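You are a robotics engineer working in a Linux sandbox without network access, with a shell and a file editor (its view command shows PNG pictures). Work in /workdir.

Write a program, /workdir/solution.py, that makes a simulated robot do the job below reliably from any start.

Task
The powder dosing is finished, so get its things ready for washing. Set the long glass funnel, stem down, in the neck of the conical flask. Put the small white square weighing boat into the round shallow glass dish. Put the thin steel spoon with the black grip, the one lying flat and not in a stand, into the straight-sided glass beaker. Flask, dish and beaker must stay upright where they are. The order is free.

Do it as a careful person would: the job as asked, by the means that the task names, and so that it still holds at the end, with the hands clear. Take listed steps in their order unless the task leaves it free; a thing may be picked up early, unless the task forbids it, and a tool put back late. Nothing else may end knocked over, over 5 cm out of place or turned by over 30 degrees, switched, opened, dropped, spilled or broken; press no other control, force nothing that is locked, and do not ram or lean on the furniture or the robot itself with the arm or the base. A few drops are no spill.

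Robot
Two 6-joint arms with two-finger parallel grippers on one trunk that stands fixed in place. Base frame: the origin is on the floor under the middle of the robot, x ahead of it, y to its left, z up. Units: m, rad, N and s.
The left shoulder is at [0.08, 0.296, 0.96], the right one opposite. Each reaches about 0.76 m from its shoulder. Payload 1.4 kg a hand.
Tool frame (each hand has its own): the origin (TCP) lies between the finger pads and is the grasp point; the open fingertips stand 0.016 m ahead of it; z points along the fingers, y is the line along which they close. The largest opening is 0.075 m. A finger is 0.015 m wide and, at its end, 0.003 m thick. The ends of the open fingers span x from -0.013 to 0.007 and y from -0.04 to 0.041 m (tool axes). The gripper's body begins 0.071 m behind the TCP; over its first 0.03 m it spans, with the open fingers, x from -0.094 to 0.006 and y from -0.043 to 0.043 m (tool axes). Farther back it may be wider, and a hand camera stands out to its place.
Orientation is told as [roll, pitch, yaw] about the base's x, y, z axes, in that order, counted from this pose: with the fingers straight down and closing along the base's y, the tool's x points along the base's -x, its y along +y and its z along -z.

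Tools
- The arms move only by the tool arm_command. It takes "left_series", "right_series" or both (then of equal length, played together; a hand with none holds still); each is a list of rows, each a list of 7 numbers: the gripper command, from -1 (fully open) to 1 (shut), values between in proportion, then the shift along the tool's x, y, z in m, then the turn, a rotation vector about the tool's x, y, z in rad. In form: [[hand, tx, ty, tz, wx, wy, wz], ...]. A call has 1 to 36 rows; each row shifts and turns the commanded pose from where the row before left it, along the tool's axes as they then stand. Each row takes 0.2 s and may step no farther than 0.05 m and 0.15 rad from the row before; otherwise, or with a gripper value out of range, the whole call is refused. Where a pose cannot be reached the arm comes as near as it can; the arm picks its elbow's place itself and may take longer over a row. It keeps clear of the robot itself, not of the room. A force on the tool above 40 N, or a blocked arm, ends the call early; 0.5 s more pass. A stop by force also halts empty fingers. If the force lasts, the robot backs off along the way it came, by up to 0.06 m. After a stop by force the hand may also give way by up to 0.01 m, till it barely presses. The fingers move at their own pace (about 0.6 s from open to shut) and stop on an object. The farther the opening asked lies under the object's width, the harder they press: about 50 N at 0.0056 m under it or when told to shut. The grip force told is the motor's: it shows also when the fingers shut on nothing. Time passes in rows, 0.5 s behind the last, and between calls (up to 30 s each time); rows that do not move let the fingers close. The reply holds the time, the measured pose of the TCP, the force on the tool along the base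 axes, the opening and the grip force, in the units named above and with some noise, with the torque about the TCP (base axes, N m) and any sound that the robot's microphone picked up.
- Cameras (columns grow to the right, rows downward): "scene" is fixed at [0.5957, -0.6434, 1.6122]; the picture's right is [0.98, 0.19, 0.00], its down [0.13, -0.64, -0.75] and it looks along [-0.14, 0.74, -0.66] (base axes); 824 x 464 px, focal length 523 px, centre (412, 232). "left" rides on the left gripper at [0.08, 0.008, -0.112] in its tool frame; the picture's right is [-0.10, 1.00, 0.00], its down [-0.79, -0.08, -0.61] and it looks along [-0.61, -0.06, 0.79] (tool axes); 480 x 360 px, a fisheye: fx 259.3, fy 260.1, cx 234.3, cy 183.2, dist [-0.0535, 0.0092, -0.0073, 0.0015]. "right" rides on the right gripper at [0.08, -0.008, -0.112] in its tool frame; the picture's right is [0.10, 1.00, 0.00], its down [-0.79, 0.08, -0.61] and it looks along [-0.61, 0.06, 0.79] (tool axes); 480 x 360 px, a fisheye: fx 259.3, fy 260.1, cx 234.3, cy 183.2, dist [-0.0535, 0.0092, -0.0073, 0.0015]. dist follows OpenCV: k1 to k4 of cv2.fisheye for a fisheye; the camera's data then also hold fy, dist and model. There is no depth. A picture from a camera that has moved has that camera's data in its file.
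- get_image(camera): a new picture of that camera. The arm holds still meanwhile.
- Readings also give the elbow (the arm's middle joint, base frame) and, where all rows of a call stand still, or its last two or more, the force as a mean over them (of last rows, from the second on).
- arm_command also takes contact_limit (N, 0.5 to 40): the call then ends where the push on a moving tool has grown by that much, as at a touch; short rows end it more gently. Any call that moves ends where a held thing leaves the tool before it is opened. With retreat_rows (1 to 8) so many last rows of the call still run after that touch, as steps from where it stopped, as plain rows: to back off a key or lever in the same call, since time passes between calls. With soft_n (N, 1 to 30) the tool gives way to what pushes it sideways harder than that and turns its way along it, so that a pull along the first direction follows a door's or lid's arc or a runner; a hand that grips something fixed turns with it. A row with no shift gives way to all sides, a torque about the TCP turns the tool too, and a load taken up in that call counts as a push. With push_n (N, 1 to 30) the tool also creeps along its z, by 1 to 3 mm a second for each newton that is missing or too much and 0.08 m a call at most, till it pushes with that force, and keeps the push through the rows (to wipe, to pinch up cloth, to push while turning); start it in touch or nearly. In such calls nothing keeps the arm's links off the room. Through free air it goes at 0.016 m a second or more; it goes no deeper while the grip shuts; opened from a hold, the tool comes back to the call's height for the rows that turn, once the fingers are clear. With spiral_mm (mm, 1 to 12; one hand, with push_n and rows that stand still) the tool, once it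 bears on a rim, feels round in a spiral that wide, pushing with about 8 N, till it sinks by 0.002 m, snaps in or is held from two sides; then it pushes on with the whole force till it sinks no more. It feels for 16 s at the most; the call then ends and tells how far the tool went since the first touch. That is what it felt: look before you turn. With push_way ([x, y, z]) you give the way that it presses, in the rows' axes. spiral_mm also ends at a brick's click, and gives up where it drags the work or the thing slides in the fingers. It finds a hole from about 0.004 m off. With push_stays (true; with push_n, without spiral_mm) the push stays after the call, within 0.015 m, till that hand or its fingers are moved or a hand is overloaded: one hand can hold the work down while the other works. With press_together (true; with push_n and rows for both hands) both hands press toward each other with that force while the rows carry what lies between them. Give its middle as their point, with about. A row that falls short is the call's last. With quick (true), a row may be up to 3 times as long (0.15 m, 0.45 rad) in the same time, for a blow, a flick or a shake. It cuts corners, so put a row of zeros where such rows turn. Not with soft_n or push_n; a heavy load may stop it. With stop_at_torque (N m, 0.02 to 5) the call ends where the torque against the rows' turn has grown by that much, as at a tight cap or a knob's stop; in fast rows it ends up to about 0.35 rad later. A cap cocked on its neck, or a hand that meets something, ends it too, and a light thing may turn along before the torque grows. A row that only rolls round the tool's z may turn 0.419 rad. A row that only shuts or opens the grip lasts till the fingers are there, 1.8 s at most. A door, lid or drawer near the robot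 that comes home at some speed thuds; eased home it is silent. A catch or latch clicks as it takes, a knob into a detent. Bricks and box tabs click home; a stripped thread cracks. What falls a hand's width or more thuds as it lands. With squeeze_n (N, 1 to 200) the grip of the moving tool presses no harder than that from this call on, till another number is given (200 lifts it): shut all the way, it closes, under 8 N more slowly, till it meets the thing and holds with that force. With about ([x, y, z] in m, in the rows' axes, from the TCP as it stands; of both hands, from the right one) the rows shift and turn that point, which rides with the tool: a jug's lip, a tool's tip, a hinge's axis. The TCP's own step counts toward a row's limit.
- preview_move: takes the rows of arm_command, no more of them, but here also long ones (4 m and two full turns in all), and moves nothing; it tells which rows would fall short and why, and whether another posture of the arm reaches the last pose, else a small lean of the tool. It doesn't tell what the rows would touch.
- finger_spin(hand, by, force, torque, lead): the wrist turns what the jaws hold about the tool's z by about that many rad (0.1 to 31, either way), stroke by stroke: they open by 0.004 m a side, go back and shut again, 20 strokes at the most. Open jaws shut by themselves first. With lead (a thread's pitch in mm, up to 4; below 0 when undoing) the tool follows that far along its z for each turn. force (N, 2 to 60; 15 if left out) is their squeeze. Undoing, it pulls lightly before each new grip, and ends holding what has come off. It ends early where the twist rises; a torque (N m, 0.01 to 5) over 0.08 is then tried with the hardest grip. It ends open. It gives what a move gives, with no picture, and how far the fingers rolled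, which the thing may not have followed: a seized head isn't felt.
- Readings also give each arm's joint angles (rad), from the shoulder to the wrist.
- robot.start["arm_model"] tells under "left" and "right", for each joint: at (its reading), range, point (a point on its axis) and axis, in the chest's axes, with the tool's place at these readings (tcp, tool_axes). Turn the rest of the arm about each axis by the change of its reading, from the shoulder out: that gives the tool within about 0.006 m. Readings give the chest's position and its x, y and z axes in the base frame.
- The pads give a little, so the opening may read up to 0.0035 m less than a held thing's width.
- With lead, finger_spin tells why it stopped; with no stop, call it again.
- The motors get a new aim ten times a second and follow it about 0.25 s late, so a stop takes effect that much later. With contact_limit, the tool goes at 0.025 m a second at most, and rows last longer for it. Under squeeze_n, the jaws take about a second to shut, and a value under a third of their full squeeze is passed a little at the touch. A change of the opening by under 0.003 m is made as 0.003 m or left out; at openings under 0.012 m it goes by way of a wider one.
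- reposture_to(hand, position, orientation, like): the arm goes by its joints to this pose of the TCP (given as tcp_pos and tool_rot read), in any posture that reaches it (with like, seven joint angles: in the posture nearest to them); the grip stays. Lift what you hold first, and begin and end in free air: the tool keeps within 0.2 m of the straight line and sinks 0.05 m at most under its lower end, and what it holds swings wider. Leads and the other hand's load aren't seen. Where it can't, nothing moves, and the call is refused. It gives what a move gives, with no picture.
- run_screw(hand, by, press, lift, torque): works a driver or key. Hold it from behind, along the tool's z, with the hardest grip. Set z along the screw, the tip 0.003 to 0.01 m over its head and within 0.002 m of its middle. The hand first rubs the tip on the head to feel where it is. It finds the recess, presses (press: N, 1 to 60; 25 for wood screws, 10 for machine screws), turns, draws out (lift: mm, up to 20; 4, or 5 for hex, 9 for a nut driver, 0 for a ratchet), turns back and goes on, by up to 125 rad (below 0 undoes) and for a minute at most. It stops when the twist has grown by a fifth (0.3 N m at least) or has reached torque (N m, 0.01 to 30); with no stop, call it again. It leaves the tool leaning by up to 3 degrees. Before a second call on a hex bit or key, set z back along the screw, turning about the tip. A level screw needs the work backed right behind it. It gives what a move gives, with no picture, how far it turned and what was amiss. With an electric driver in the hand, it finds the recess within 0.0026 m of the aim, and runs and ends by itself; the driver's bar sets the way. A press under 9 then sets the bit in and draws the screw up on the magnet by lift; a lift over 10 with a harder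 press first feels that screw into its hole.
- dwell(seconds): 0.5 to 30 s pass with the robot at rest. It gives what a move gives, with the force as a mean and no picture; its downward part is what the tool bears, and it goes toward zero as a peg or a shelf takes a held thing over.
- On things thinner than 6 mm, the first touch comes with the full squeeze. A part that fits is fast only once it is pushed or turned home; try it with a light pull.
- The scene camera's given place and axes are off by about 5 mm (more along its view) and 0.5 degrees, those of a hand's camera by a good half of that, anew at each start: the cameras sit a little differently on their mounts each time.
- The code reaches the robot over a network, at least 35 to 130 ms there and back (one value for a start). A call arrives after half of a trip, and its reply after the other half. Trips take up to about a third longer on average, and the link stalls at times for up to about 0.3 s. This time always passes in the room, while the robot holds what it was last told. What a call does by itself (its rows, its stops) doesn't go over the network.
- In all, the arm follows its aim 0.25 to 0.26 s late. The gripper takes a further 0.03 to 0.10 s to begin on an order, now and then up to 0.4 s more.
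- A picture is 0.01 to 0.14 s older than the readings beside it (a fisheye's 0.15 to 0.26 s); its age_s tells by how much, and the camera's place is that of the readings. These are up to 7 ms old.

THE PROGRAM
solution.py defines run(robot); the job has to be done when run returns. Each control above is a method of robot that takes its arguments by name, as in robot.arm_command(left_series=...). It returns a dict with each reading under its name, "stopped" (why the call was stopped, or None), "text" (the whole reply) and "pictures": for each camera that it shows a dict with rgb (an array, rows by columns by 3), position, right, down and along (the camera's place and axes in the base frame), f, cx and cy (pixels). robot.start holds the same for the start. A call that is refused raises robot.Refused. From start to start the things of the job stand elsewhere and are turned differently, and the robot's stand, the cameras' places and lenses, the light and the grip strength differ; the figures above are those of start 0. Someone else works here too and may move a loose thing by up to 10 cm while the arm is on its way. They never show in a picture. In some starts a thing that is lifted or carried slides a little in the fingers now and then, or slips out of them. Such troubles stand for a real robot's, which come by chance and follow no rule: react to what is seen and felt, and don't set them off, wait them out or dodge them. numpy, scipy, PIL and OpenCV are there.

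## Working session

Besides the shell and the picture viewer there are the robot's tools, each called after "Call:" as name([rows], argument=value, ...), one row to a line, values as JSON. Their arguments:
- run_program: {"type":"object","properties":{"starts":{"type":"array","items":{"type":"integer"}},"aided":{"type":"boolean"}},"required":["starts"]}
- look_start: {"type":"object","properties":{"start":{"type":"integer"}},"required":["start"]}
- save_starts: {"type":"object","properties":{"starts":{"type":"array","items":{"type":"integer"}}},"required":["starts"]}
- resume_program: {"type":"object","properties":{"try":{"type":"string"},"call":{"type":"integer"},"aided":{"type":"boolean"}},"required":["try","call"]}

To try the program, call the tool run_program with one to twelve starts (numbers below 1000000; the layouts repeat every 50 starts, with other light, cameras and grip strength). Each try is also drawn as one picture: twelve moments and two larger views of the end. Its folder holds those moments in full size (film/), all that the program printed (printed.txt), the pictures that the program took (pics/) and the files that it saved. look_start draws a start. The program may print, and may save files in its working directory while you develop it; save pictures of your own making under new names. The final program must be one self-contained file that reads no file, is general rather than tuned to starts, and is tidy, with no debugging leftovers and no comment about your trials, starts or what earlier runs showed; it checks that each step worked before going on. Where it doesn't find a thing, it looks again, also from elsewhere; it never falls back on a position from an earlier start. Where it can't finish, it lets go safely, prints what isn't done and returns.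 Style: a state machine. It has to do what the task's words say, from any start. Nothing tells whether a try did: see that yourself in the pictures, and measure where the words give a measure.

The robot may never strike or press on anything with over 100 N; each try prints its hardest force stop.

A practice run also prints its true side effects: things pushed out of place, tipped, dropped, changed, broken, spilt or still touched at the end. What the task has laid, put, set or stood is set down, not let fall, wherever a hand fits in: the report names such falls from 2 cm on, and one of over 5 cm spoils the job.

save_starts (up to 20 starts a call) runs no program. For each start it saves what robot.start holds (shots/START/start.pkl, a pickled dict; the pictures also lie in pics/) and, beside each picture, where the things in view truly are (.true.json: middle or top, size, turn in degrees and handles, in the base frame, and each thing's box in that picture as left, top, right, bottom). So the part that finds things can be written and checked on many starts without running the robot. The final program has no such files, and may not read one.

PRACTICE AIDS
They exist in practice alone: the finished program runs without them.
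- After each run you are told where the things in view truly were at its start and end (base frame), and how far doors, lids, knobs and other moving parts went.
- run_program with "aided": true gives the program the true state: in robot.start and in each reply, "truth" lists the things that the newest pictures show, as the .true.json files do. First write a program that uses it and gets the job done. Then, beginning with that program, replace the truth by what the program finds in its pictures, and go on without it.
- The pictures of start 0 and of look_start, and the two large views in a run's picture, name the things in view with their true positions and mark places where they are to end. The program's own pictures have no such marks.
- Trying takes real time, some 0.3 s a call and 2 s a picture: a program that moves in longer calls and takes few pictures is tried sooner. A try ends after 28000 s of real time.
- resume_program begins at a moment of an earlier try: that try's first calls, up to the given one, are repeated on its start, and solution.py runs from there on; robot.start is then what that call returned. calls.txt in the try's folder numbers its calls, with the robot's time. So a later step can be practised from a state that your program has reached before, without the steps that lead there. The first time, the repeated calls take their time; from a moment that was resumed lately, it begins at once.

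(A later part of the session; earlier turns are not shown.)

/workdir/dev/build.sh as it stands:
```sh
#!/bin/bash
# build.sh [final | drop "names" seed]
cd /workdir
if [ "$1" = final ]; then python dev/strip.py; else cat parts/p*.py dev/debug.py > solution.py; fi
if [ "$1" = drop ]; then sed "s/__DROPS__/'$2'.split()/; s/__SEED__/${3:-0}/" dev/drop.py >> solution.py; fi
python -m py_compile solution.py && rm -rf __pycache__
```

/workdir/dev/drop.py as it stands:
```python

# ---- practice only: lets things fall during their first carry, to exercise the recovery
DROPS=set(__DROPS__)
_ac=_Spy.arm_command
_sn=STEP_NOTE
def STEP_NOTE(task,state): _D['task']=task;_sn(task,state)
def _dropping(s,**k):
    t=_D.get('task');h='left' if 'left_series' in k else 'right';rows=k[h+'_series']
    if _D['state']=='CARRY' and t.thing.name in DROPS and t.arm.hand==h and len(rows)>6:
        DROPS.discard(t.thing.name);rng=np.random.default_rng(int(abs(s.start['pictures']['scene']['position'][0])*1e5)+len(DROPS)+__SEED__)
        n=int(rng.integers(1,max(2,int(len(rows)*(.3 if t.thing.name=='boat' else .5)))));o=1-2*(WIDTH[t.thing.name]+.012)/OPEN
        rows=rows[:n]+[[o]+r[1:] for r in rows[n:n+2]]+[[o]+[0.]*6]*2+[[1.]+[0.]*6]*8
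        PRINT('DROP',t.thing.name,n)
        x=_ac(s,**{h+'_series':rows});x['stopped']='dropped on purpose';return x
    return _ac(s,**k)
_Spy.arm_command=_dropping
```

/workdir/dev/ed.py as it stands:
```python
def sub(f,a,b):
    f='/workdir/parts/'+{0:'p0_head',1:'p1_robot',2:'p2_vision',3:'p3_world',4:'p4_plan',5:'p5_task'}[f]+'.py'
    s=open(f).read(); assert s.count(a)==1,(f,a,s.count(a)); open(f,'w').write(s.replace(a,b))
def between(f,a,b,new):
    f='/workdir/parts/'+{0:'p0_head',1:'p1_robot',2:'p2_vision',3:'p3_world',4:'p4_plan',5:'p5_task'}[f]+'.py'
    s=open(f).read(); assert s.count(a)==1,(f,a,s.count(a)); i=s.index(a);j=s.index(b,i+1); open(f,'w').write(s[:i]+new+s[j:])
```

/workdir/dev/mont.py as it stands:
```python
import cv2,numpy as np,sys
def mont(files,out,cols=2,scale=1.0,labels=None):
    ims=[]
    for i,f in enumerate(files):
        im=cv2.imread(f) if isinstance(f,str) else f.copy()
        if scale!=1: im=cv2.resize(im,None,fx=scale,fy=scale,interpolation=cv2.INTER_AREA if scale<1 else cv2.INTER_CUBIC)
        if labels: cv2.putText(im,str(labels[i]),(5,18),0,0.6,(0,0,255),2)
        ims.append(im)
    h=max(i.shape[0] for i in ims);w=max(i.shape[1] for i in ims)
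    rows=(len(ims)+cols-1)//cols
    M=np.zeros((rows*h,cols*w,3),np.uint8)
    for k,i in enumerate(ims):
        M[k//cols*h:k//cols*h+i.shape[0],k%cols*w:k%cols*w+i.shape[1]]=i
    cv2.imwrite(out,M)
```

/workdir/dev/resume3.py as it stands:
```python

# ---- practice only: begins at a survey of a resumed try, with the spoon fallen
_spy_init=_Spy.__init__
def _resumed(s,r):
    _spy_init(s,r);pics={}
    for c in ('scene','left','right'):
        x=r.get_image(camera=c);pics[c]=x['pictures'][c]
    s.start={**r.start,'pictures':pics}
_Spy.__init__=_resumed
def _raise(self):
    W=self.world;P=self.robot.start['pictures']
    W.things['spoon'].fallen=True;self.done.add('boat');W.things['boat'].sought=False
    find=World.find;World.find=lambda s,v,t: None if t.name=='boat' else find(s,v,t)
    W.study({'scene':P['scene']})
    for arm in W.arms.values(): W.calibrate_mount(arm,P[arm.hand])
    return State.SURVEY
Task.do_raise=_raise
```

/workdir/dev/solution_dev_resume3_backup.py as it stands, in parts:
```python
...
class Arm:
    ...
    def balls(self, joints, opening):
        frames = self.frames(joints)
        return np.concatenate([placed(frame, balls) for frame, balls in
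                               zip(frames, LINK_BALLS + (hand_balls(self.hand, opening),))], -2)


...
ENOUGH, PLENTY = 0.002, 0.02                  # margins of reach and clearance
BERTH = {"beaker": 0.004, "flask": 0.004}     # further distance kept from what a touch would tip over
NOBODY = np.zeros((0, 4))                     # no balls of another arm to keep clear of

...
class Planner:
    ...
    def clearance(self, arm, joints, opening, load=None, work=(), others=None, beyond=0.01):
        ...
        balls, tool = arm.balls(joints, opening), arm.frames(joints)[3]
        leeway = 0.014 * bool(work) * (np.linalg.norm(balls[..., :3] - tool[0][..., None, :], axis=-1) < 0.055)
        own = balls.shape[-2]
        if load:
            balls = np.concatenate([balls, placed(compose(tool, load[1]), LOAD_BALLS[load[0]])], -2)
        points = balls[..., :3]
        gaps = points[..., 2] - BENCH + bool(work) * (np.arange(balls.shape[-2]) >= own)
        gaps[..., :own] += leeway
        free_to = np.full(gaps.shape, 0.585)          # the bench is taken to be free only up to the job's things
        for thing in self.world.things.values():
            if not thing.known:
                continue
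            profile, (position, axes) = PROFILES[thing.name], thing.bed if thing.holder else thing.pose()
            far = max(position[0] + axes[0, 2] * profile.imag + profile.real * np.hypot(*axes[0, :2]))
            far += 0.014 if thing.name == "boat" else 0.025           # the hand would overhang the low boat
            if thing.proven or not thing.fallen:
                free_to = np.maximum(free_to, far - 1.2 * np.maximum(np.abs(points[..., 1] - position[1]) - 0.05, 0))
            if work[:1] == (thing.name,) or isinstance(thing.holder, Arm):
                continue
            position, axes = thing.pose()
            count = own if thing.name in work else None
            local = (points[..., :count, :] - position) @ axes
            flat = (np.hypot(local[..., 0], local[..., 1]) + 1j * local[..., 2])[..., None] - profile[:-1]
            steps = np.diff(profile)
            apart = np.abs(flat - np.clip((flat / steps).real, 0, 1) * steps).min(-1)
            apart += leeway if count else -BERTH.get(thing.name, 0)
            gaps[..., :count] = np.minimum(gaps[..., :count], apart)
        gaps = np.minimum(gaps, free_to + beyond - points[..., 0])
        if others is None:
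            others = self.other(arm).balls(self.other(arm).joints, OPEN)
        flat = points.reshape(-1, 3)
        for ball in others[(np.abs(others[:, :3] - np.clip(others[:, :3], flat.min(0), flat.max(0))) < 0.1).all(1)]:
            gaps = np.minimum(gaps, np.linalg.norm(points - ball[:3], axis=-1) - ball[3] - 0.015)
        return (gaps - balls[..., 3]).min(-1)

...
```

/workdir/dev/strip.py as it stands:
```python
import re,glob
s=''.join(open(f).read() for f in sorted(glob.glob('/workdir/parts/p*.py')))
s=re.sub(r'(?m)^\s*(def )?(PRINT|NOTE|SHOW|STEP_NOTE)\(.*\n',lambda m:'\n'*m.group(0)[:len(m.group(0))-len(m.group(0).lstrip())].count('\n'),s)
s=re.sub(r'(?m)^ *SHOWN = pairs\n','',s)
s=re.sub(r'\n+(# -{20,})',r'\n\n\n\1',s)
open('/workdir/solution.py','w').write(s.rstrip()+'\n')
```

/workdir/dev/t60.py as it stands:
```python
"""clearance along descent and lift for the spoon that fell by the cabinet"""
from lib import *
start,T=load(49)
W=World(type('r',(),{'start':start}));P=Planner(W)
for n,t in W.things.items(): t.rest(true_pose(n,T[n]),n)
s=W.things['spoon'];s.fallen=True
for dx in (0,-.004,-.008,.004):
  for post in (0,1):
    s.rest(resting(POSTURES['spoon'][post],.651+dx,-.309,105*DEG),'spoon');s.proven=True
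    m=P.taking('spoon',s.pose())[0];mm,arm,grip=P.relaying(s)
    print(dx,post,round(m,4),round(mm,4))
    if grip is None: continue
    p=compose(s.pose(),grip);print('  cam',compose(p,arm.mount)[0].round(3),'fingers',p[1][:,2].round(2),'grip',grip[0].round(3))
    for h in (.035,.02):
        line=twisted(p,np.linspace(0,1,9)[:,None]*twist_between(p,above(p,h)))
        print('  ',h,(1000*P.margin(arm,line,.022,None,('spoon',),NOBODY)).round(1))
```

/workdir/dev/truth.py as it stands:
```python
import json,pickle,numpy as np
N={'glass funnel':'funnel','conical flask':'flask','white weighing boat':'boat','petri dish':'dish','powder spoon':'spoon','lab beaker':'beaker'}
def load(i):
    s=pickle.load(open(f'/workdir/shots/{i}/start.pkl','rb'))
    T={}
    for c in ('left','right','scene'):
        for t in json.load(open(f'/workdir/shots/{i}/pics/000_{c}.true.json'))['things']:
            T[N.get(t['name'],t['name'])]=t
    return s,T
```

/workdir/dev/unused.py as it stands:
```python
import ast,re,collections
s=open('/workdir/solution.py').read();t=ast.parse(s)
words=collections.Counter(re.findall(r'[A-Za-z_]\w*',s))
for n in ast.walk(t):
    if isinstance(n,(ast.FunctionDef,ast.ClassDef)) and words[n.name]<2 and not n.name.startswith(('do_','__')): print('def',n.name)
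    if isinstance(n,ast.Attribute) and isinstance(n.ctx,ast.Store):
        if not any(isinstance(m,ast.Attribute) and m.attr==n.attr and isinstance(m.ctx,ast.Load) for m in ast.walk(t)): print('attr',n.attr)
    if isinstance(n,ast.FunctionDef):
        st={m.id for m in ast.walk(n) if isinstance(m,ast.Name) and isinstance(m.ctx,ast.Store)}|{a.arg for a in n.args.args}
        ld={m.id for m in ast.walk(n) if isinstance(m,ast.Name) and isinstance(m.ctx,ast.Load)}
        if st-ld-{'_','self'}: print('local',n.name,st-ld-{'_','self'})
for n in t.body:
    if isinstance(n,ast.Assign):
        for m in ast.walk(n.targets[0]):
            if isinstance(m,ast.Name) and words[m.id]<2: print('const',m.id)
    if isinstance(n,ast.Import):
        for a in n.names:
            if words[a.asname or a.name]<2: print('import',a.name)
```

```bash
cd /workdir; cat parts/p0_head.py parts/p1_robot.py
```

```text
"""Gets the powder dosing things ready for washing.

The funnel goes stem down into the flask, the weighing boat into the dish and the spoon into
the beaker. Things are found by matching their outlines in the pictures, the same outlines tell
where the hands truly are, and every move is checked for reach and clearance before it is made.
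"""
import collections
import contextlib
import copy
import enum
import itertools

import cv2
import numpy as np
from scipy.spatial.transform import Rotation

BENCH = 0.91                                  # height of the bench top
UP = np.array([0.0, 0.0, 1.0])
SIDE = {"left": 1, "right": -1}
DEG = np.pi / 180


# ---------------------------------------------------------------------------------- geometry

def turn(vector):
    """Rotation matrices of rotation vectors (any leading shape)."""
    vector = np.asarray(vector, float)
    return Rotation.from_rotvec(vector.reshape(-1, 3)).as_matrix().reshape(vector.shape + (3,))


def turn_of(matrix):
    return Rotation.from_matrix(matrix).as_rotvec()


def spin(axis, angle):
    """Rotation matrices about base axis 0, 1 or 2."""
    angle = np.asarray(angle, float)
    i, j = (axis + 1) % 3, (axis + 2) % 3
    out = np.zeros(angle.shape + (3, 3))
    out[..., axis, axis] = 1
    out[..., i, i] = out[..., j, j] = np.cos(angle)
    out[..., j, i] = np.sin(angle)
    out[..., i, j] = -out[..., j, i]
    return out


def apply(matrix, vector):
    return np.einsum("...ij,...j->...i", matrix, vector)


def unit(vector):
    return vector / (np.linalg.norm(vector, axis=-1, keepdims=True) + 1e-12)


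def compose(a, b):
    """Poses are pairs (position, rotation); this is pose b, given in frame a."""
    return a[0] + apply(a[1], b[0]), a[1] @ b[1]


def inverse(a):
    back = np.swapaxes(a[1], -1, -2)
    return -apply(back, a[0]), back


def shifted(pose, by):
    return pose[0] + by, pose[1]


def twisted(pose, twist):
    """The pose moved by twist[:3] and turned about its own origin by twist[3:] (base axes)."""
    return pose[0] + twist[..., :3], turn(twist[..., 3:]) @ pose[1]


def twist_between(a, b):
    return np.r_[b[0] - a[0], turn_of(b[1] @ a[1].T)]


def differs(a, b, shift, angle):
    twist = twist_between(a, b)
    return np.linalg.norm(twist[:3]) > shift or np.linalg.norm(twist[3:]) > angle


def spread(shift, angle):
    """Uncertainty of a pose, as a twist of standard deviations."""
    return np.r_[np.broadcast_to(shift, 3), np.broadcast_to(angle, 3)]


# --------------------------------------------------------------------------- the robot's body

FINGERS_DOWN = np.diag([-1.0, 1.0, -1.0])
UPPER_ARM, FOREARM = np.array([0, 0, 0.264]), np.array([-0.06, 0, 0.245])
WRIST, HAND = np.array([0, 0, 0.074]), np.array([0.044, 0, 0.1664])
JOINT_LOW = np.array([-1.3, -1.536, 0.38, -1.536, -1.536, -2.059])
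JOINT_HIGH = np.array([1.3, 2.059, 3.054, 1.536, 1.536, 2.059])
OPEN = 0.075


def tool_axes(yaw, tilt, roll=0.0):
    """Fingers down, then rolled about x, swung forward by tilt and turned by yaw."""
    return spin(2, yaw) @ spin(0, roll) @ spin(1, -np.asarray(tilt)) @ FINGERS_DOWN


def arm_root(hand):
    return np.array([0.06, 0.3 * SIDE[hand], 0.96])


def links(hand, joints):
    """Frames of upper arm, forearm, wrist and tool, for joint angles of any leading shape."""
    q = np.moveaxis(joints, -1, 0)
    swing = spin(2, q[0])
    upper = arm_root(hand) + 0.02 * swing[..., 0], swing @ spin(1, q[1])
    fore = compose(upper, (UPPER_ARM, spin(1, q[2])))
    wrist = compose(fore, (FOREARM, spin(1, q[3])))
    roll = compose(wrist, (WRIST, spin(0, q[4]) @ spin(2, q[5])))
    return upper, fore, wrist, compose(roll, (HAND, np.eye(3)))


def joints_for(hand, pose):
    """Joint angles of tool poses, and how far these lie inside the arm's reach (m; < 0: beyond)."""
    pivot = pose[0] - apply(pose[1], HAND) - arm_root(hand)
    swing = np.arctan2(pivot[..., 1], pivot[..., 0])
    m = spin(2, -swing) @ pose[1]
    pitch = (np.arctan2(m[..., 0, 2], m[..., 2, 2]) + 1) % (2 * np.pi) - 1
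    out = np.hypot(pivot[..., 0], pivot[..., 1]) - 0.02 - WRIST[2] * np.sin(pitch)
    up = pivot[..., 2] - WRIST[2] * np.cos(pitch)
    a, b, span = UPPER_ARM[2], np.linalg.norm(FOREARM), np.hypot(out, up)
    bend = np.arccos(np.clip((span ** 2 - a * a - b * b) / (2 * a * b), -1, 1))
    shoulder = np.arctan2(out, up) - np.arctan2(b * np.sin(bend), a + b * np.cos(bend))
    elbow = bend + np.arctan2(-FOREARM[0], FOREARM[2])
    joints = np.stack([swing, shoulder, elbow, pitch - shoulder - elbow,
                       -np.arcsin(np.clip(m[..., 1, 2], -1, 1)), np.arctan2(m[..., 1, 0], m[..., 1, 1])], -1)
    return joints, a + b - span


def joint_room(joints):
    """How far the joints are from their limits, as a length at the hand."""
    return 0.15 * np.minimum(joints - JOINT_LOW, JOINT_HIGH - joints).min(-1)


def beads(start, end, count):
    """Balls (x, y, z, radius) in a row."""
    return np.linspace(start, end, count)


def hand_balls(hand, opening):
    """The gripper with its camera, as balls in the tool frame."""
    o, y = opening / 2, 0.008 * SIDE[hand]
    half = np.vstack([
        [[0.001, o + 0.002, 0.013, 0.003], [0.004, o + 0.002, 0.006, 0.003], [-0.005, o + 0.002, 0.006, 0.003]],
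        beads([0.003, o + 0.003, -0.002, 0.004], [-0.002, o + 0.016, -0.056, 0.009], 6),
        beads([-0.010, o + 0.003, -0.002, 0.004], [-0.050, o + 0.012, -0.058, 0.012], 5),
        beads([-0.002, o + 0.016, -0.062, 0.011], [-0.083, o + 0.016, -0.062, 0.011], 6),
        beads([-0.006, 0.031, -0.084, 0.016], [-0.082, 0.031, -0.084, 0.016], 4)])
    return np.vstack([half, half * [1, -1, 1, 1],
                      beads([-0.009, 0, -0.085, 0.016], [-0.079, 0, -0.085, 0.016], 3),
                      beads([-0.044, 0, -0.11, 0.034], [-0.044, 0, -0.166, 0.034], 3),
                      beads([-0.005, 0, -0.125, 0.01], [0.068, y, -0.122, 0.01], 5),
                      [[0.087, y, -0.121, 0.017]]])


LINK_BALLS = (beads([0, 0, 0.08, 0.05], [0, 0, 0.264, 0.05], 5),
              beads([-0.05, 0, 0.02, 0.046], [-0.06, 0, 0.245, 0.04], 7),
              np.array([[-0.025, 0, 0.02, 0.034], [0.022, 0, 0.04, 0.032], [-0.06, 0, 0.074, 0.044]]))


def placed(pose, balls):
    centres = balls[:, :3] @ np.swapaxes(pose[1], -1, -2) + pose[0][..., None, :]
    return np.concatenate([centres, np.broadcast_to(balls[:, 3:], centres.shape[:-1] + (1,))], -1)
```

```bash
cd /workdir/dev; cat > e_.py <<'EOF'
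from ed import sub
sub(4,'''            far = max(position[0] + axes[0, 2] * profile.imag + profile.real * np.hypot(*axes[0, :2]))
            far += 0.014 if thing.name == "boat" else 0.025           # the hand would overhang the low boat
            if thing.proven or not thing.fallen:
                free_to = np.maximum(free_to, far - 1.2 * np.maximum(np.abs(points[..., 1] - position[1]) - 0.05, 0))
''','''            if thing.proven or not thing.fallen:
                x, y, _ = position[:, None] + axes[:, 2:] * profile.imag
                far = x + profile.real * np.hypot(*axes[0, :2]) + OVERHANG.get(thing.name, 0.025)
                aside = np.maximum(np.abs(points[..., 1:2] - y) - 0.05, 0)
                free_to = np.maximum(free_to, (far - 1.2 * aside).max(-1))
''')
sub(4,'''            apart += leeway if count else -BERTH.get(thing.name, 0)
''','''            apart += leeway if count else -berth * (thing.name in TALL)
''')
sub(4,'''        free_to = np.full(gaps.shape, 0.585) ''','''        berth = 0.011 if len(work) == 1 and self.world.things[work[0]].fallen else 0.004    # odd postures stray more
        free_to = np.full(gaps.shape, 0.585) ''')
sub(4,'''BERTH = {"beaker": 0.004, "flask": 0.004}     # further distance kept from what a touch would tip over
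''','''TALL = ("beaker", "flask")                    # a touch would tip these over, so they get a wider berth
OVERHANG = {"boat": 0.014}                    # how far beyond a thing the hand may go, where that is less than usual
''')
EOF
python e_.py; sed -n 1,30p lib.py; python t60.py
```

```text
import glob,pickle,json,time
for _f in sorted(glob.glob('/workdir/parts/p*.py')): exec(compile(open(_f).read(),_f,'exec'))
from truth import load,N as TN
from mont import mont
np.set_printoptions(precision=4,suppress=True,linewidth=170)
def true_pose(name,t):
    c=np.array(t['centre'])
    if name=='funnel':
        a=np.radians(t['yaw']+180);R=spin(2,a)@spin(1,np.radians(t['tilt']));return c+R[:,2]*(FUNNEL_STEM-.118),R
    if name=='spoon':
        a=np.radians(t['yaw']+180);R=spin(2,a)@spin(1,np.radians(t['tilt']));return c+R[:,2]*(SPOON_LENGTH-.062),R
    if name=='beaker': c=c-.002*np.array([np.cos(np.radians(t['yaw'])),np.sin(np.radians(t['yaw'])),0])
    return resting(POSTURES[name][0],c[0],c[1],np.radians(t["yaw"]))
def tdict(lst): return {TN.get(t['name'],t['name']):t for t in lst}
def draw(view,things,state,z=2,gain=1.0):
    g=view.gray
    im=cv2.resize(np.clip((g-np.median(g[g>100]))*gain+190 if gain!=1 else g,0,255).astype('u1'),None,fx=z,fy=z,interpolation=cv2.INTER_CUBIC);im=cv2.cvtColor(im,cv2.COLOR_GRAY2BGR)
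    im[...,0]=np.where(cv2.resize(view.usable,None,fx=z,fy=z,interpolation=cv2.INTER_NEAREST)>0,im[...,0],np.minimum(im[...,0].astype(int)+60,255))
    for t in things:
        px,an,la,w,_=view.trace(t.name,compose(inverse(view.pose_at(state)),t.pose_at(state)))
        us=view.usable[view.cell(px)]
        for p,ww,l,u in zip(px,w,la,us):
            if ww>0 and abs(p).max()<3000: cv2.circle(im,(int((p[0]+.5)*z*4-2),int((p[1]+.5)*z*4-2)),4,[(0,0,255),(0,200,0),(0,200,0),(255,0,0)][l//12] if u else (0,200,200),-1,cv2.LINE_AA,2)
    return im
def free_body(B,name,pose,L):
    sl=B.claim(6);return Body(name,sl,lambda x:twisted(pose,x[...,sl]*L))
def search(B,slots,pairs,n=3000,rng=np.random.default_rng(0),keep=False):
    best=None
    X=B.draws(slots,n,rng)
    sc=sum(v.match(t.name,t.pose_at(X),v.pose_at(X),2,2)[0] for v,t in pairs)-.003*(X[:,slots]**2).sum(1)
0 0 -inf 0.0066
  cam [ 0.638 -0.475  0.99 ] fingers [ 0.55  0.5  -0.66] grip [-0.006  0.006 -0.045]
   0.035 [11.5 10.9 10.3  9.7  9.1  8.5  7.8  7.2  6.6]
   0.02 [11.5 10.9 10.3  9.7  9.1  8.5  7.8  7.2  6.6]
0 1 -inf 0.0138
  cam [ 0.624 -0.479  0.975] fingers [ 0.7   0.54 -0.47] grip [-0.004  0.008 -0.045]
   0.035 [13.8 19.7 20.  20.  20.  20.  19.5 18.8 18.1]
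   0.02 [13.8 17.8 20.  20.  20.  20.  19.5 18.8 18.1]
-0.004 0 -inf 0.0062
  cam [ 0.634 -0.475  0.99 ] fingers [ 0.55  0.5  -0.66] grip [-0.006  0.006 -0.045]
   0.035 [11.3 10.7 10.   9.4  8.8  8.2  7.5  6.9  6.2]
   0.02 [11.3 10.7 10.   9.4  8.8  8.2  7.5  6.9  6.2]
-0.004 1 -inf 0.0138
  cam [ 0.62  -0.479  0.975] fingers [ 0.7   0.54 -0.47] grip [-0.004  0.008 -0.045]
   0.035 [13.8 19.7 20.  20.  20.  19.8 19.1 18.5 17.8]
   0.02 [13.8 17.8 20.  20.  20.  19.8 19.1 18.5 17.8]
-0.008 0 -inf 0.0059
  cam [ 0.63  -0.475  0.99 ] fingers [ 0.55  0.5  -0.66] grip [-0.006  0.006 -0.045]
   0.035 [11.  10.4  9.8  9.1  8.5  7.9  7.2  6.6  5.9]
   0.02 [11.  10.4  9.8  9.1  8.5  7.9  7.2  6.6  5.9]
-0.008 1 -inf 0.0138
  cam [ 0.616 -0.479  0.975] fingers [ 0.7   0.54 -0.47] grip [-0.004  0.008 -0.045]
   0.035 [13.8 19.7 20.  20.  20.  19.5 18.8 18.1 17.4]
   0.02 [13.8 17.8 20.  20.  20.  19.5 18.8 18.1 17.4]
0.004 0 -inf 0.0069
  cam [ 0.642 -0.475  0.99 ] fingers [ 0.55  0.5  -0.66] grip [-0.006  0.006 -0.045]
   0.035 [11.8 11.2 10.6 10.   9.4  8.8  8.1  7.5  6.9]
   0.02 [11.8 11.2 10.6 10.   9.4  8.8  8.1  7.5  6.9]
0.004 1 -inf 0.0138
  cam [ 0.628 -0.479  0.975] fingers [ 0.7   0.54 -0.47] grip [-0.004  0.008 -0.045]
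   0.035 [13.8 19.7 20.  20.  20.  20.  19.8 19.1 18.4]
   0.02 [13.8 17.8 20.  20.  20.  20.  19.8 19.1 18.4]
```

```bash
cd /workdir/dev; (python t61.py parts & python t62.py parts; wait); python - <<'EOF'
import numpy as np
np.set_printoptions(precision=1,suppress=True,linewidth=170)
import os
a=np.load('/tmp/m_parts.npy'); print('nominal min', a.min(0)); 
if os.path.exists('/tmp/m_parts_v7.npy'):
    b=np.load('/tmp/m_parts_v7.npy'); print('v7 min', b.min(0))
    for i in np.flatnonzero((a[:,::2]<4).any(1)): print(i,a[i],b[i])
f=np.load('/tmp/f_parts.npy'); ok=np.maximum(f[:,4],f[:,5])>-2; print(ok.mean(), (np.maximum(f[:,4],f[:,5])>2).mean()); print(f[~ok]*[1,1000,1000,1,1,1,1,1000,1000])
if os.path.exists('/tmp/f_parts_v7.npy'):
    g=np.load('/tmp/f_parts_v7.npy'); ok=np.maximum(g[:,4],g[:,5])>-2; print('v7',ok.mean(),(np.maximum(g[:,4],g[:,5])>2).mean())
EOF
```

```text
66
151
nominal min [  6.7 164.1   0.5   7.7  12.6  20.6]
v7 min [  6.7 164.1   0.5   7.3  12.6  20.6]
9 [ 20.  314.7   3.7   7.7  15.3  20.6] [ 20.  314.7   7.3   7.3  15.3  20.6]
17 [ 17.8 302.2   0.5  15.3  14.   64.3] [ 17.8 302.2   0.5  15.3  14.   64.3]
0.94 0.94
[[   9.   583.1 -348.3 -153.7  -99.   -99.    87.9  -87.7    5.2]
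 [  26.   554.9 -173.4   48.3   -3.2  -99.    71.6   -2.9  -71.6]
 [  34.   553.9 -313.6  175.5  -99.   -99.    91.3   68.2  -60.7]
 [  25.   592.5  -87.1  109.3  -99.   -99.   132.   -70.2 -111.9]
 [  42.   479.5 -282.3 -144.6  -99.   -99.    72.    72.    -0.7]
 [  49.   505.6 -189.6 -174.5  -99.   -99.    58.3   30.5  -49.7]]
v7 0.99 0.97
```

```bash
cd /workdir/dev; cat > e_.py <<'EOF'
from ed import sub
sub(4,'''            apart += leeway if count else -berth * (thing.name in TALL)
''','''            if count:
                apart += leeway
            elif thing.name in TALL:
                apart -= BERTH + wary * (apart - balls[..., 3])
''')
sub(4,'''        berth = 0.011 if len(work) == 1 and self.world.things[work[0]].fallen else 0.004    # odd postures stray more
''','''        wary = 0.5 * (len(work) == 1 and self.world.things[work[0]].fallen)     # in odd postures the hand strays more
''')
sub(4,'''TALL = ("beaker", "flask")                    # a touch would tip these over, so they get a wider berth
''','''TALL, BERTH = ("beaker", "flask"), 0.004      # what a touch would tip over; the further distance kept from it
''')
EOF
python e_.py; python t60.py | grep -v '^   0.02' | head -12; python t62.py parts; python - <<'EOF'
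import numpy as np
np.set_printoptions(precision=1,suppress=True,linewidth=170)
f=np.load('/tmp/f_parts.npy'); ok=np.maximum(f[:,4],f[:,5])>-2; print(ok.mean(), (np.maximum(f[:,4],f[:,5])>2).mean()); print(f[np.maximum(f[:,4],f[:,5])<2]*[1,1000,1000,1,1,1,1,1000,1000])
EOF
```

```text
0 0 -inf 0.0066
  cam [ 0.638 -0.475  0.99 ] fingers [ 0.55  0.5  -0.66] grip [-0.006  0.006 -0.045]
   0.035 [11.5 10.9 10.3  9.7  9.1  8.5  7.8  7.2  6.6]
0 1 -inf 0.0138
  cam [ 0.624 -0.479  0.975] fingers [ 0.7   0.54 -0.47] grip [-0.004  0.008 -0.045]
   0.035 [13.8 15.9 16.5 17.2 17.9 18.6 19.4 18.8 18.1]
-0.004 0 -inf 0.0062
  cam [ 0.634 -0.475  0.99 ] fingers [ 0.55  0.5  -0.66] grip [-0.006  0.006 -0.045]
   0.035 [11.3 10.7 10.   9.4  8.8  8.2  7.5  6.9  6.2]
-0.004 1 -inf 0.0138
  cam [ 0.62  -0.479  0.975] fingers [ 0.7   0.54 -0.47] grip [-0.004  0.008 -0.045]
   0.035 [13.8 15.5 16.2 17.  17.7 18.5 19.1 18.5 17.8]
182
0.97 0.94
[[   9.   583.1 -348.3 -153.7  -99.    -0.8   87.9  -87.7    5.2]
 [  26.   554.9 -173.4   48.3   -0.1  -99.    71.6   -2.9  -71.6]
 [  34.   553.9 -313.6  175.5  -99.   -99.    91.3   68.2  -60.7]
 [  25.   592.5  -87.1  109.3  -99.   -99.   132.   -70.2 -111.9]
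 [  42.   479.5 -282.3 -144.6  -99.   -99.    72.    72.    -0.7]
 [  49.   505.6 -189.6 -174.5  -99.    -0.2   58.3   30.5  -49.7]]
```

```bash
cd /workdir; dev/build.sh; cat dev/resume3.py >> solution.py; python -m py_compile solution.py && rm -rf __pycache__
```

```text
(no output)
```

Call:
resume_program(try="048_start49", call=52, aided=false)

```text
start 49: the program ran to its end; ended at 575 s after 233 calls; force stops 0; side effects: none; picture: runs/052_start49/film.png
truly, at the start (base frame, m): glass funnel middle [0.495, 0.05, 0.934], turned 180.0 degrees; conical flask middle [0.623, -0.121, 0.982], turned 178.0 degrees; white weighing boat middle [0.496, 0.191, 0.915], turned 89.0 degrees; petri dish middle [0.656, 0.153, 0.917], turned 91.0 degrees; powder spoon middle [0.46, -0.15, 0.924], turned -179.0 degrees; lab beaker middle [0.535, -0.241, 0.957], turned -124.0 degrees; balance power key middle [0.677, 0.295, 0.959], slid to -0.0 (shut 0.0, open 0.002); balance front door middle [0.642, 0.47, 1.099], slid to 0.0 (shut 0.0, open 0.16)
truly, at the end (base frame, m): glass funnel middle [0.622, -0.122, 1.029], turned 124.0 degrees; conical flask middle [0.623, -0.121, 0.982], turned 178.0 degrees; white weighing boat middle [0.658, 0.149, 0.919], turned -162.0 degrees; petri dish middle [0.656, 0.153, 0.917], turned 91.0 degrees; powder spoon middle [0.532, -0.242, 0.972], turned 4.0 degrees; lab beaker middle [0.535, -0.241, 0.957], turned -124.0 degrees; balance front door middle [0.642, 0.47, 1.099], slid to 0.0 (shut 0.0, open 0.16); balance power key middle [0.677, 0.295, 0.959], slid to -0.0 (shut 0.0, open 0.002); acrylic cabinet door middle [0.708, -0.332, 1.163], turned to -0.0 degrees (shut 0.0, open 100.0)
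truly, parts that move: balance power key slides from 0 (shut) to 2 (open) mm: -0 at the start, -0 to -0 on the way, -0 at the end; balance front door slides from 0 (shut) to 160 (open) mm: 0 at the start, 0 to 0 on the way, 0 at the end; acrylic cabinet door turns from 0 (shut) to 100 (open) degrees: -0 at the start, -0 to -0 on the way, -0 at the end; lower acrylic tray slides from 0 (shut) to 170 (open) mm: 0 at the start, 0 to 0 on the way, 0 at the end; middle acrylic tray slides from 0 (shut) to 170 (open) mm: 0 at the start, 0 to 0 on the way, 0 at the end; top acrylic tray slides from 0 (shut) to 170 (open) mm: 0 at the start, 0 to 0 on the way, 0 at the end; green water tap turns from 0 (shut) to 180 (open) degrees: 0 at the start, 0 to 0 on the way, 0 at the end; balance tare key slides from 0 (shut) to 2 (open) mm: -0 at the start, -0 to -0 on the way, -0 at the end
Could not bring the thing over its vessel: the left arm stopped: stopped in row 5 (left hand): the held thing left the tool; the commanded pose is now the measured one
The boat is in the dish.
The spoon is in the beaker.
The funnel is in the flask.
```

View /workdir/runs/052_start49/film.png

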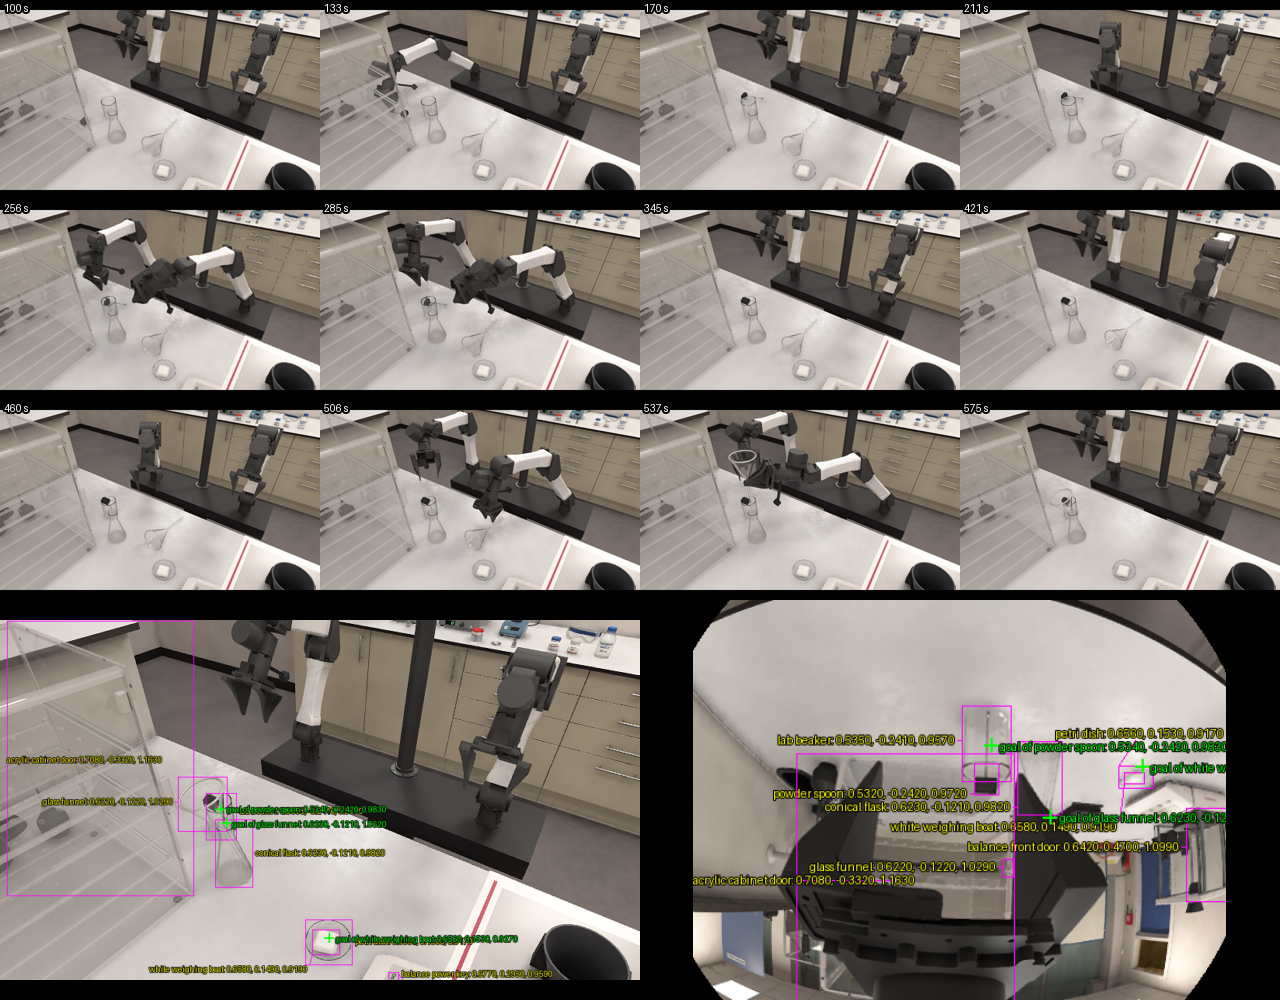

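```bash
cd /workdir; cp solution_final_v1.py solution.py; grep -v '^    ' runs/052_start49/log.txt | cut -c1-170 | head -120; cat dev/drop.py
```

```text
== RAISE call 0
v0 scene bea .50F,.28TAKEN,.50 fun .57F,.36TAKEN,.58 fla .53F,.29TAKEN,.51 dis .47F,.32TAKEN,.59 spo .38?,.31?,.36?,.33? |
== SURVEY call 0
v1 scene bea .51 fun .58 fla .51 dis .59 spo .35?,.33?,.34?,.52 |
v2 left bea .28(.9),.26(.9) fun .50 fla .33,.31 dis .48(.9) spo .44?,.47F,.41?,.30?,.43 |
v3 right bea .46 fun .49 fla .52(.5) dis .20,.11? spo .56F,.49F,.37?,.37TAKEN,.56 |
== CHOOSE call 3
spoon -inf None
relay 0.0098 [-0.0071  0.0071 -0.062 ] [ 0.6549  0.2668 -0.7071]
== APPROACH call 3
   r 2 d0.0 t 115.2 o 0.0235 0.1 z 1.1302
   r 22 d390.0 t 120.2 o 0.0235 0.1 z 1.0233 short 3 372 
v4 scene bea .51 fun .58 fla .51 dis .59 spo .51 |
v5 right spo .57 |
== GRASP call 7
   r 10 d58.1 t 123.8 o 0.0235 0.1 z 0.9737 short 3 50  miss [ 0.2  1.2  2.7  0.4 -0.2  0. ]
v6 right spo .58(.8) |
   r 6 d15.7 t 126.0 o 0.0235 0.1 z 0.9445 short 8 31  miss [-2.1  1.  -7.5  0.6  1.3  0.1]
v7 right spo .54 |
   r 5 d4.1 t 127.9 o 0.0235 0.0 z 0.9448 short 1 4  miss [ 0.3 -1.  -0.5 -0.2 -0.3  0.1]
   settled [ 0.4 -1.  -0.5]
   r 8 d0.0 t 130.9 o 0.0021 22.5 z 0.9467
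== LIFT call 13
   r 8 d45.9 t 133.1 o 0.0021 23.0 z 0.9807 short 5 37  miss [-0.8  0.6 -5.2  0.1  1.  -0.3]
== CARRY call 14
== LAY_DOWN call 14
v8 scene bea .51 fun .58 fla .51 dis .59 spo .53(.9) |
v9 left bea .35(.6) fun .50 fla .31 dis .47(.9) spo .53(.5) |
0.0 0.0178 [ 0.4218 -0.3185  0.9384] [-0.0027  0.0101 -0.9999]
   r 31 d163.2 t 141.4 o 0.0021 23.7 z 1.0273
   r 31 d58.6 t 148.3 o 0.0021 22.6 z 1.0069 short 2 236 
   r 11 d68.3 t 151.1 o 0.0021 23.4 z 0.9469 short 2 60  miss [-0.8  0.   2.  -0.1 -0.2 -0.1]
   settled [-0.8 -0.   2. ]
   r 2 d0.0 t 152.3 o 0.0221 0.0 z 0.9447
   r 13 d88.5 t 155.5 o 0.0221 0.1 z 1.0291 short 2 84  miss [-0.8 -0.9 -1.  -0.   0.5 -0.1]
== SURVEY call 21
v10 scene bea .44 fun .58 fla .51 dis .59 spo .51F,.52F,.54F,.34?,.32TAKEN,.51 |
v11 left bea .31 fun .48 fla .29 dis .47(.9) spo .37?,.38?,.42?,.21? |
v12 right bea .46 fun .40(.6) fla .47 dis .23,.10? spo .57F,.48F,.52F,.45?,.57 |
   r 32 d159.1 t 170.2 o 0.0221 0.0 z 1.1296 short 3 154 
   r 2 d0.0 t 171.6 o 0.0746 0.0 z 1.1296
   l 7 d106.9 t 173.6 o 0.075 0.0 z 1.0941 short 1 104 
v13 left fun .52 fla .32,.31 dis .43(.6) |
v14 scene bea .45 fun .58 fla .51 dis .59 spo .51 |
   l 7 d107.2 t 176.6 o 0.075 0.1 z 1.1246 short 2 107 
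   r 8 d109.6 t 178.8 o 0.0746 0.1 z 1.0921 short 4 110 
v15 right bea .46(.8) fun .47 fla .51(.5) dis .26,.00? spo .58 |
v16 scene bea .45 fun .57 fla .52 dis .58 spo .51 |
   r 8 d112.4 t 182.2 o 0.0746 0.0 z 1.1272 short 3 111 
   l 13 d225.9 t 185.5 o 0.075 0.0 z 1.1126 short 3 223 
v17 left bea .46 fun .46 fla .28(.7),.30(.7) dis .55 spo .56 |
v18 scene bea .45 fun .57 fla .51 dis .59 spo .52 |
   l 13 d226.7 t 189.8 o 0.075 0.0 z 1.1269 short 3 221 
   r 13 d230.6 t 193.0 o 0.0746 0.1 z 1.1243 short 9 226 
v19 right bea .55 fun .51 fla .52 dis .32,.31 |
v20 scene bea .45 fun .58 fla .51 dis .59 spo .52 |
   r 13 d228.3 t 197.3 o 0.0746 0.0 z 1.1271 short 2 223 
   l 17 d310.8 t 201.3 o 0.075 0.1 z 1.1161 short 3 300 
v21 left bea .44 fun .47(.7) fla .35 dis .56 spo .57 |
v22 scene bea .45 fun .57 fla .52 dis .59 spo .52 |
   l 17 d311.3 t 206.4 o 0.075 0.0 z 1.1251 short 4 301 
   r 17 d313.4 t 210.4 o 0.0746 0.0 z 1.1214 short 6 302 
v23 right bea .58(.4) fun .52 fla .55 dis .36,.35 |
v24 scene bea .45 fun .58 fla .51 dis .59 spo .52 |
   r 17 d315.1 t 215.6 o 0.0746 0.1 z 1.129 short 3 305 
   l 8 d118.2 t 217.8 o 0.075 0.1 z 1.0809 short 2 115 
v25 left fun .53(.9) dis .50 |
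v26 scene bea .46 fun .57 fla .51 dis .59 spo .52 |
   l 8 d115.1 t 221.1 o 0.075 0.1 z 1.1256 short 3 114 
   r 8 d117.5 t 223.3 o 0.0746 0.1 z 1.0827 short 3 113 
v27 right bea .41 fun .44(.4) fla .34 dis .25(.5),.26(.5) spo .58 |
v28 scene bea .45 fun .57 fla .52 dis .58 spo .51 |
   r 8 d116.1 t 226.8 o 0.0746 0.1 z 1.129 short 2 112 
   l 12 d204.8 t 229.8 o 0.075 0.0 z 1.0694 short 2 198 
v29 left fun .40(.8) fla .48(.4) spo .53 |
v30 scene bea .45 fun .58 fla .52 dis .58 spo .52 |
   l 12 d200.8 t 234.0 o 0.075 0.0 z 1.1247 short 4 194 
   r 12 d205.9 t 237.2 o 0.0746 0.1 z 1.0728 short 2 199 
v31 right bea .48 fun .45(.7) dis .21(.4) spo .56 |
v32 scene bea .45 fun .58 fla .51 dis .58 spo .52 |
== CHOOSE call 65
   r 12 d204.8 t 241.4 o 0.0746 0.0 z 1.1284 short 1 199 
spoon 0.02 right
== PREPARE call 66
v33 scene bea .45 fun .58 fla .51 dis .58 spo .52 |
   l 25 d437.2 t 248.1 o 0.075 0.0 z 1.0872 short 1 422 
v34 left bea .46 fla .30(.6),.31(.6),.26? spo .61 |
== APPROACH call 69
   r 2 d0.0 t 250.9 o 0.0516 0.1 z 1.1288
   r 22 d213.2 t 255.9 o 0.0516 0.0 z 0.9933 short 6 207 
v35 scene bea .41 fun .58 fla .52 dis .61 spo .14,.47F,.48F,.39?,.22?,.30TAKEN,.47 |
v36 right bea .38(.6),.05gain spo .02,.59F,.48F,.52F,.40?,.59(.8) |
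v37 scene bea .41 fun .58 fla .52 dis .59 spo .47 |
v38 right bea .37(.6) spo .59(.8) |
== CHOOSE call 75
   l 25 d439.0 t 266.0 o 0.075 0.0 z 1.1231 short 1 424 
   r 22 d210.8 t 271.0 o 0.0516 0.1 z 1.1281 short 2 205 
   r 2 d0.0 t 272.4 o 0.0746 0.0 z 1.1278
spoon 0.0149 right
== PREPARE call 78
v39 scene bea .41 fun .58 fla .51 dis .58 spo .46,.47F,.42?,.26? |
   l 25 d439.3 t 279.6 o 0.075 0.0 z 1.0854 short 3 420 
v40 left bea .47 fla .33(.6),.31? spo .57 |
== APPROACH call 81
   r 22 d187.1 t 285.2 o 0.0746 0.1 z 1.0555 short 1 182 
v41 scene bea .41 fun .58 fla .52 dis .60 spo .47 |
v42 right bea .42 fla .58(.3) spo .59(.9) |
   r 2 d0.0 t 288.3 o 0.052 0.1 z 1.0558
   r 5 d51.7 t 289.9 o 0.052 0.1 z 0.9982 short 2 58 
v43 scene bea .41 fun .57 fla .51 dis .59 spo .47 |
v44 right bea .42 fla .40(.3) spo .59(.9) |
== GRASP call 88
   r 7 d30.7 t 293.1 o 0.052 0.1 z 0.9745 short 4 25  miss [ 1.7  1.7  2.7 -0.1 -0.5  0.2]
v45 right bea .44 spo .59(.9) |
   r 7 d31.6 t 295.5 o 0.052 0.1 z 0.9447 short 2 29  miss [-0.2  0.2 -2.1 -0.   0.3  0.2]
v46 right bea .42(.8) spo .57 |
   r 4 d3.5 t 297.3 o 0.052 0.1 z 0.9403 short 2 5  miss [-1.1 -0.1 -1.9  0.1  0.3  0.1]
   r 4 d5.7 t 298.7 o 0.052 0.1 z 0.9406 short 2 1  miss [ 0.1 -0.3 -1.8  0.1  0.   0.1]
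   r 4 d4.6 t 300.1 o 0.052 0.1 z 0.9409 short 1 2  miss [-0.8  0.5 -0.7  0.2  0.3 -0.4]
   settled [-0.8  0.5 -0.7]

# ---- practice only: lets things fall during their first carry, to exercise the recovery
DROPS=set(__DROPS__)
_ac=_Spy.arm_command
_sn=STEP_NOTE
def STEP_NOTE(task,state): _D['task']=task;_sn(task,state)
def _dropping(s,**k):
    t=_D.get('task');h='left' if 'left_series' in k else 'right';rows=k[h+'_series']
    if _D['state']=='CARRY' and t.thing.name in DROPS and t.arm.hand==h and len(rows)>6:
        DROPS.discard(t.thing.name);rng=np.random.default_rng(int(abs(s.start['pictures']['scene']['position'][0])*1e5)+len(DROPS)+__SEED__)
        n=int(rng.integers(1,max(2,int(len(rows)*(.3 if t.thing.name=='boat' else .5)))));o=1-2*(WIDTH[t.thing.name]+.012)/OPEN
        rows=rows[:n]+[[o]+r[1:] for r in rows[n:n+2]]+[[o]+[0.]*6]*2+[[1.]+[0.]*6]*8
        PRINT('DROP',t.thing.name,n)
        x=_ac(s,**{h+'_series':rows});x['stopped']='dropped on purpose';return x
    return _ac(s,**k)
_Spy.arm_command=_dropping
```

```bash
cd /workdir; rm -rf parts_v8; cp -r parts parts_v8; dev/build.sh final; awk 'length>120' solution.py; cd dev; python unused.py; python smoke.py 162 | tail -5; cd ..; cp solution.py solution_final_v2.py; md5sum solution.py; diff solution_final_v1.py solution.py; ls runs | sed 's/.*start//' | sort -n | uniq | tr '\n' ' '; ls shots | sort -n | tr '\n' ' '
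```

```text
The boat is in the dish.
The spoon is in the beaker.
The funnel is in the flask.
162 t 114 elbow 0.78 real 6
2eb1fb8221704150023f3ce17c8e004f  solution.py
919a920,921
> TALL, BERTH = ("beaker", "flask"), 0.004      # what a touch would tip over; the further distance kept from it
> OVERHANG = {"boat": 0.014}                    # how far beyond a thing the hand may go, where that is less than usual
978,980c980,982
< def above(grasp, height=0.035):
<     """A pose from which the hand looks at a thing and goes down to it."""
<     return shifted(grasp, height * UP - 0.025 * grasp[1][..., 2])
---
> def above(grasp, height=0.035, share=1.0):
>     """A pose from which the hand looks at a thing and goes down to it, or a share of the way there."""
>     return shifted(grasp, share * (height * UP - 0.025 * grasp[1][..., 2]))
1037a1040
>         wary = 0.5 * (len(work) == 1 and self.world.things[work[0]].fallen)     # in odd postures the hand strays more
1043,1044d1045
<             far = max(position[0] + axes[0, 2] * profile.imag + profile.real * np.hypot(*axes[0, :2]))
<             far += 0.014 if thing.name == "boat" else 0.025           # the hand would overhang the low boat
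1046c1047,1050
<                 free_to = np.maximum(free_to, far - 1.2 * np.maximum(np.abs(points[..., 1] - position[1]) - 0.05, 0))
---
>                 x, y, _ = position[:, None] + axes[:, 2:] * profile.imag
>                 far = x + profile.real * np.hypot(*axes[0, :2]) + OVERHANG.get(thing.name, 0.025)
>                 aside = np.maximum(np.abs(points[..., 1:2] - y) - 0.05, 0)
>                 free_to = np.maximum(free_to, (far - 1.2 * aside).max(-1))
1055c1059,1063
<             gaps[..., :count] = np.minimum(gaps[..., :count], apart + (leeway if count else 0))
---
>             if count:
>                 apart += leeway
>             elif thing.name in TALL:
>                 apart -= BERTH + wary * (apart - balls[..., 3])
>             gaps[..., :count] = np.minimum(gaps[..., :count], apart)
1072a1081,1085
>     def passage(self, arm, starts, ends, *conditions):
>         """The least margin on the straight ways between poses that are turned alike."""
>         return np.min([self.margin(arm, (position, starts[1]), *conditions)
>                        for position in np.linspace(starts[0], ends[0], 4)], 0)
> 
1081,1082c1094
<         margin = np.minimum(*(self.margin(arm, pose, LOOSE[name], None, work, others)
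<                               for pose in (last, withdrawn(name, last))))
---
>         margin = self.passage(arm, last, withdrawn(name, last), LOOSE[name], None, work, others)
1092,1095c1104,1108
<         """The margin of grasps on the way down and while the fingers close."""
<         stages = [(above(grasps), WIDE[part])]
<         stages += [(grasps, opening) for opening in np.linspace(WIDE[part], WIDTH[part], 3)]
<         return np.min([self.margin(arm, poses, opening, None, (name,), others) for poses, opening in stages], 0)
---
>         """The margin of grasps on the way down and back, and while the fingers close."""
>         conditions = None, (name,), others
>         closing = [self.margin(arm, grasps, opening, *conditions)
>                    for opening in np.linspace(WIDE[part], WIDTH[part], 3)[1:]]
>         return np.min([self.passage(arm, above(grasps), grasps, WIDE[part], *conditions), *closing], 0)
1121,1122c1134
<         margin = np.minimum(*(self.margin(arm, each, WIDE[part], (name, inverse(grip)), (name,), others)
<                               for each in (poses, above(poses))))
---
>         margin = self.passage(arm, above(poses), poses, WIDE[part], (name, inverse(grip)), (name,), others)
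1155,1156c1167,1168
<             margins = np.min([self.margin(arm, poses, 0.0, None, ("boat", "dish"), NOBODY)
<                               for poses in (above(start), start, end)], 0)
---
>             margins = np.min([self.passage(arm, start, poses, 0.0, None, ("boat", "dish"), NOBODY)
>                               for poses in (above(start), end)], 0)
1538c1550
<             self.driver.glide(arm, twisted(planned, share * twist_between(planned, above(planned))))
---
>             self.driver.glide(arm, above(planned, share=share))
1553c1565
<         self.driver.glide(self.arm, above(self.arm.pose(), 0.02))
---
>         self.driver.glide(self.arm, above(self.arm.pose(), share=0.75))
0 1 2 3 4 5 6 7 8 9 10 11 12 13 14 15 16 17 18 19 20 21 22 23 24 25 27 28 30 31 32 33 35 36 38 39 40 41 42 43 44 45 46 47 48 49 50 51 52 53 54 55 56 57 58 59 60 61 62 63 64 65 66 67 68 69 70 71 72 73 74 75 76 77 78 79 80 81 82 83 84 85 86 87 88 89 101 102 105 110 113 114 115 119 126 127 129 130 133 139 158 159 160 162 165 173 174 182 185 253 256 259 262 265 268 271 274 277 280 283 286 300 301 302 304 305 307 308 310 311 313 314 316 317 319 320 322 323 325 326 328 329 331 332 334 335 337 338 339 353 356 359 362 365 368 371 374 377 380 383 386 389 401 404 412 421 0 1 2 3 4 5 6 7 8 9 10 11 12 13 14 15 16 17 18 19 20 21 22 23 24 25 26 27 28 29 30 31 32 33 34 35 36 37 38 39 40 41 42 43 44 45 46 47 48 49 100 101 103 104 106 107 108 109 111 112 113 114 115 116 117 118 119 120 121 122 123 124 125 126 127 128 129 130 131 132 133 134 135 136 137 138 139 150 151 152 153 154 155 156 157 158 159 160 161 162 163 164 165 166 167 168 169 170 171 172 173 174 175 176 177 178 179 180 181 182 183 184 185 186 187 188 189 200 201 202 
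```

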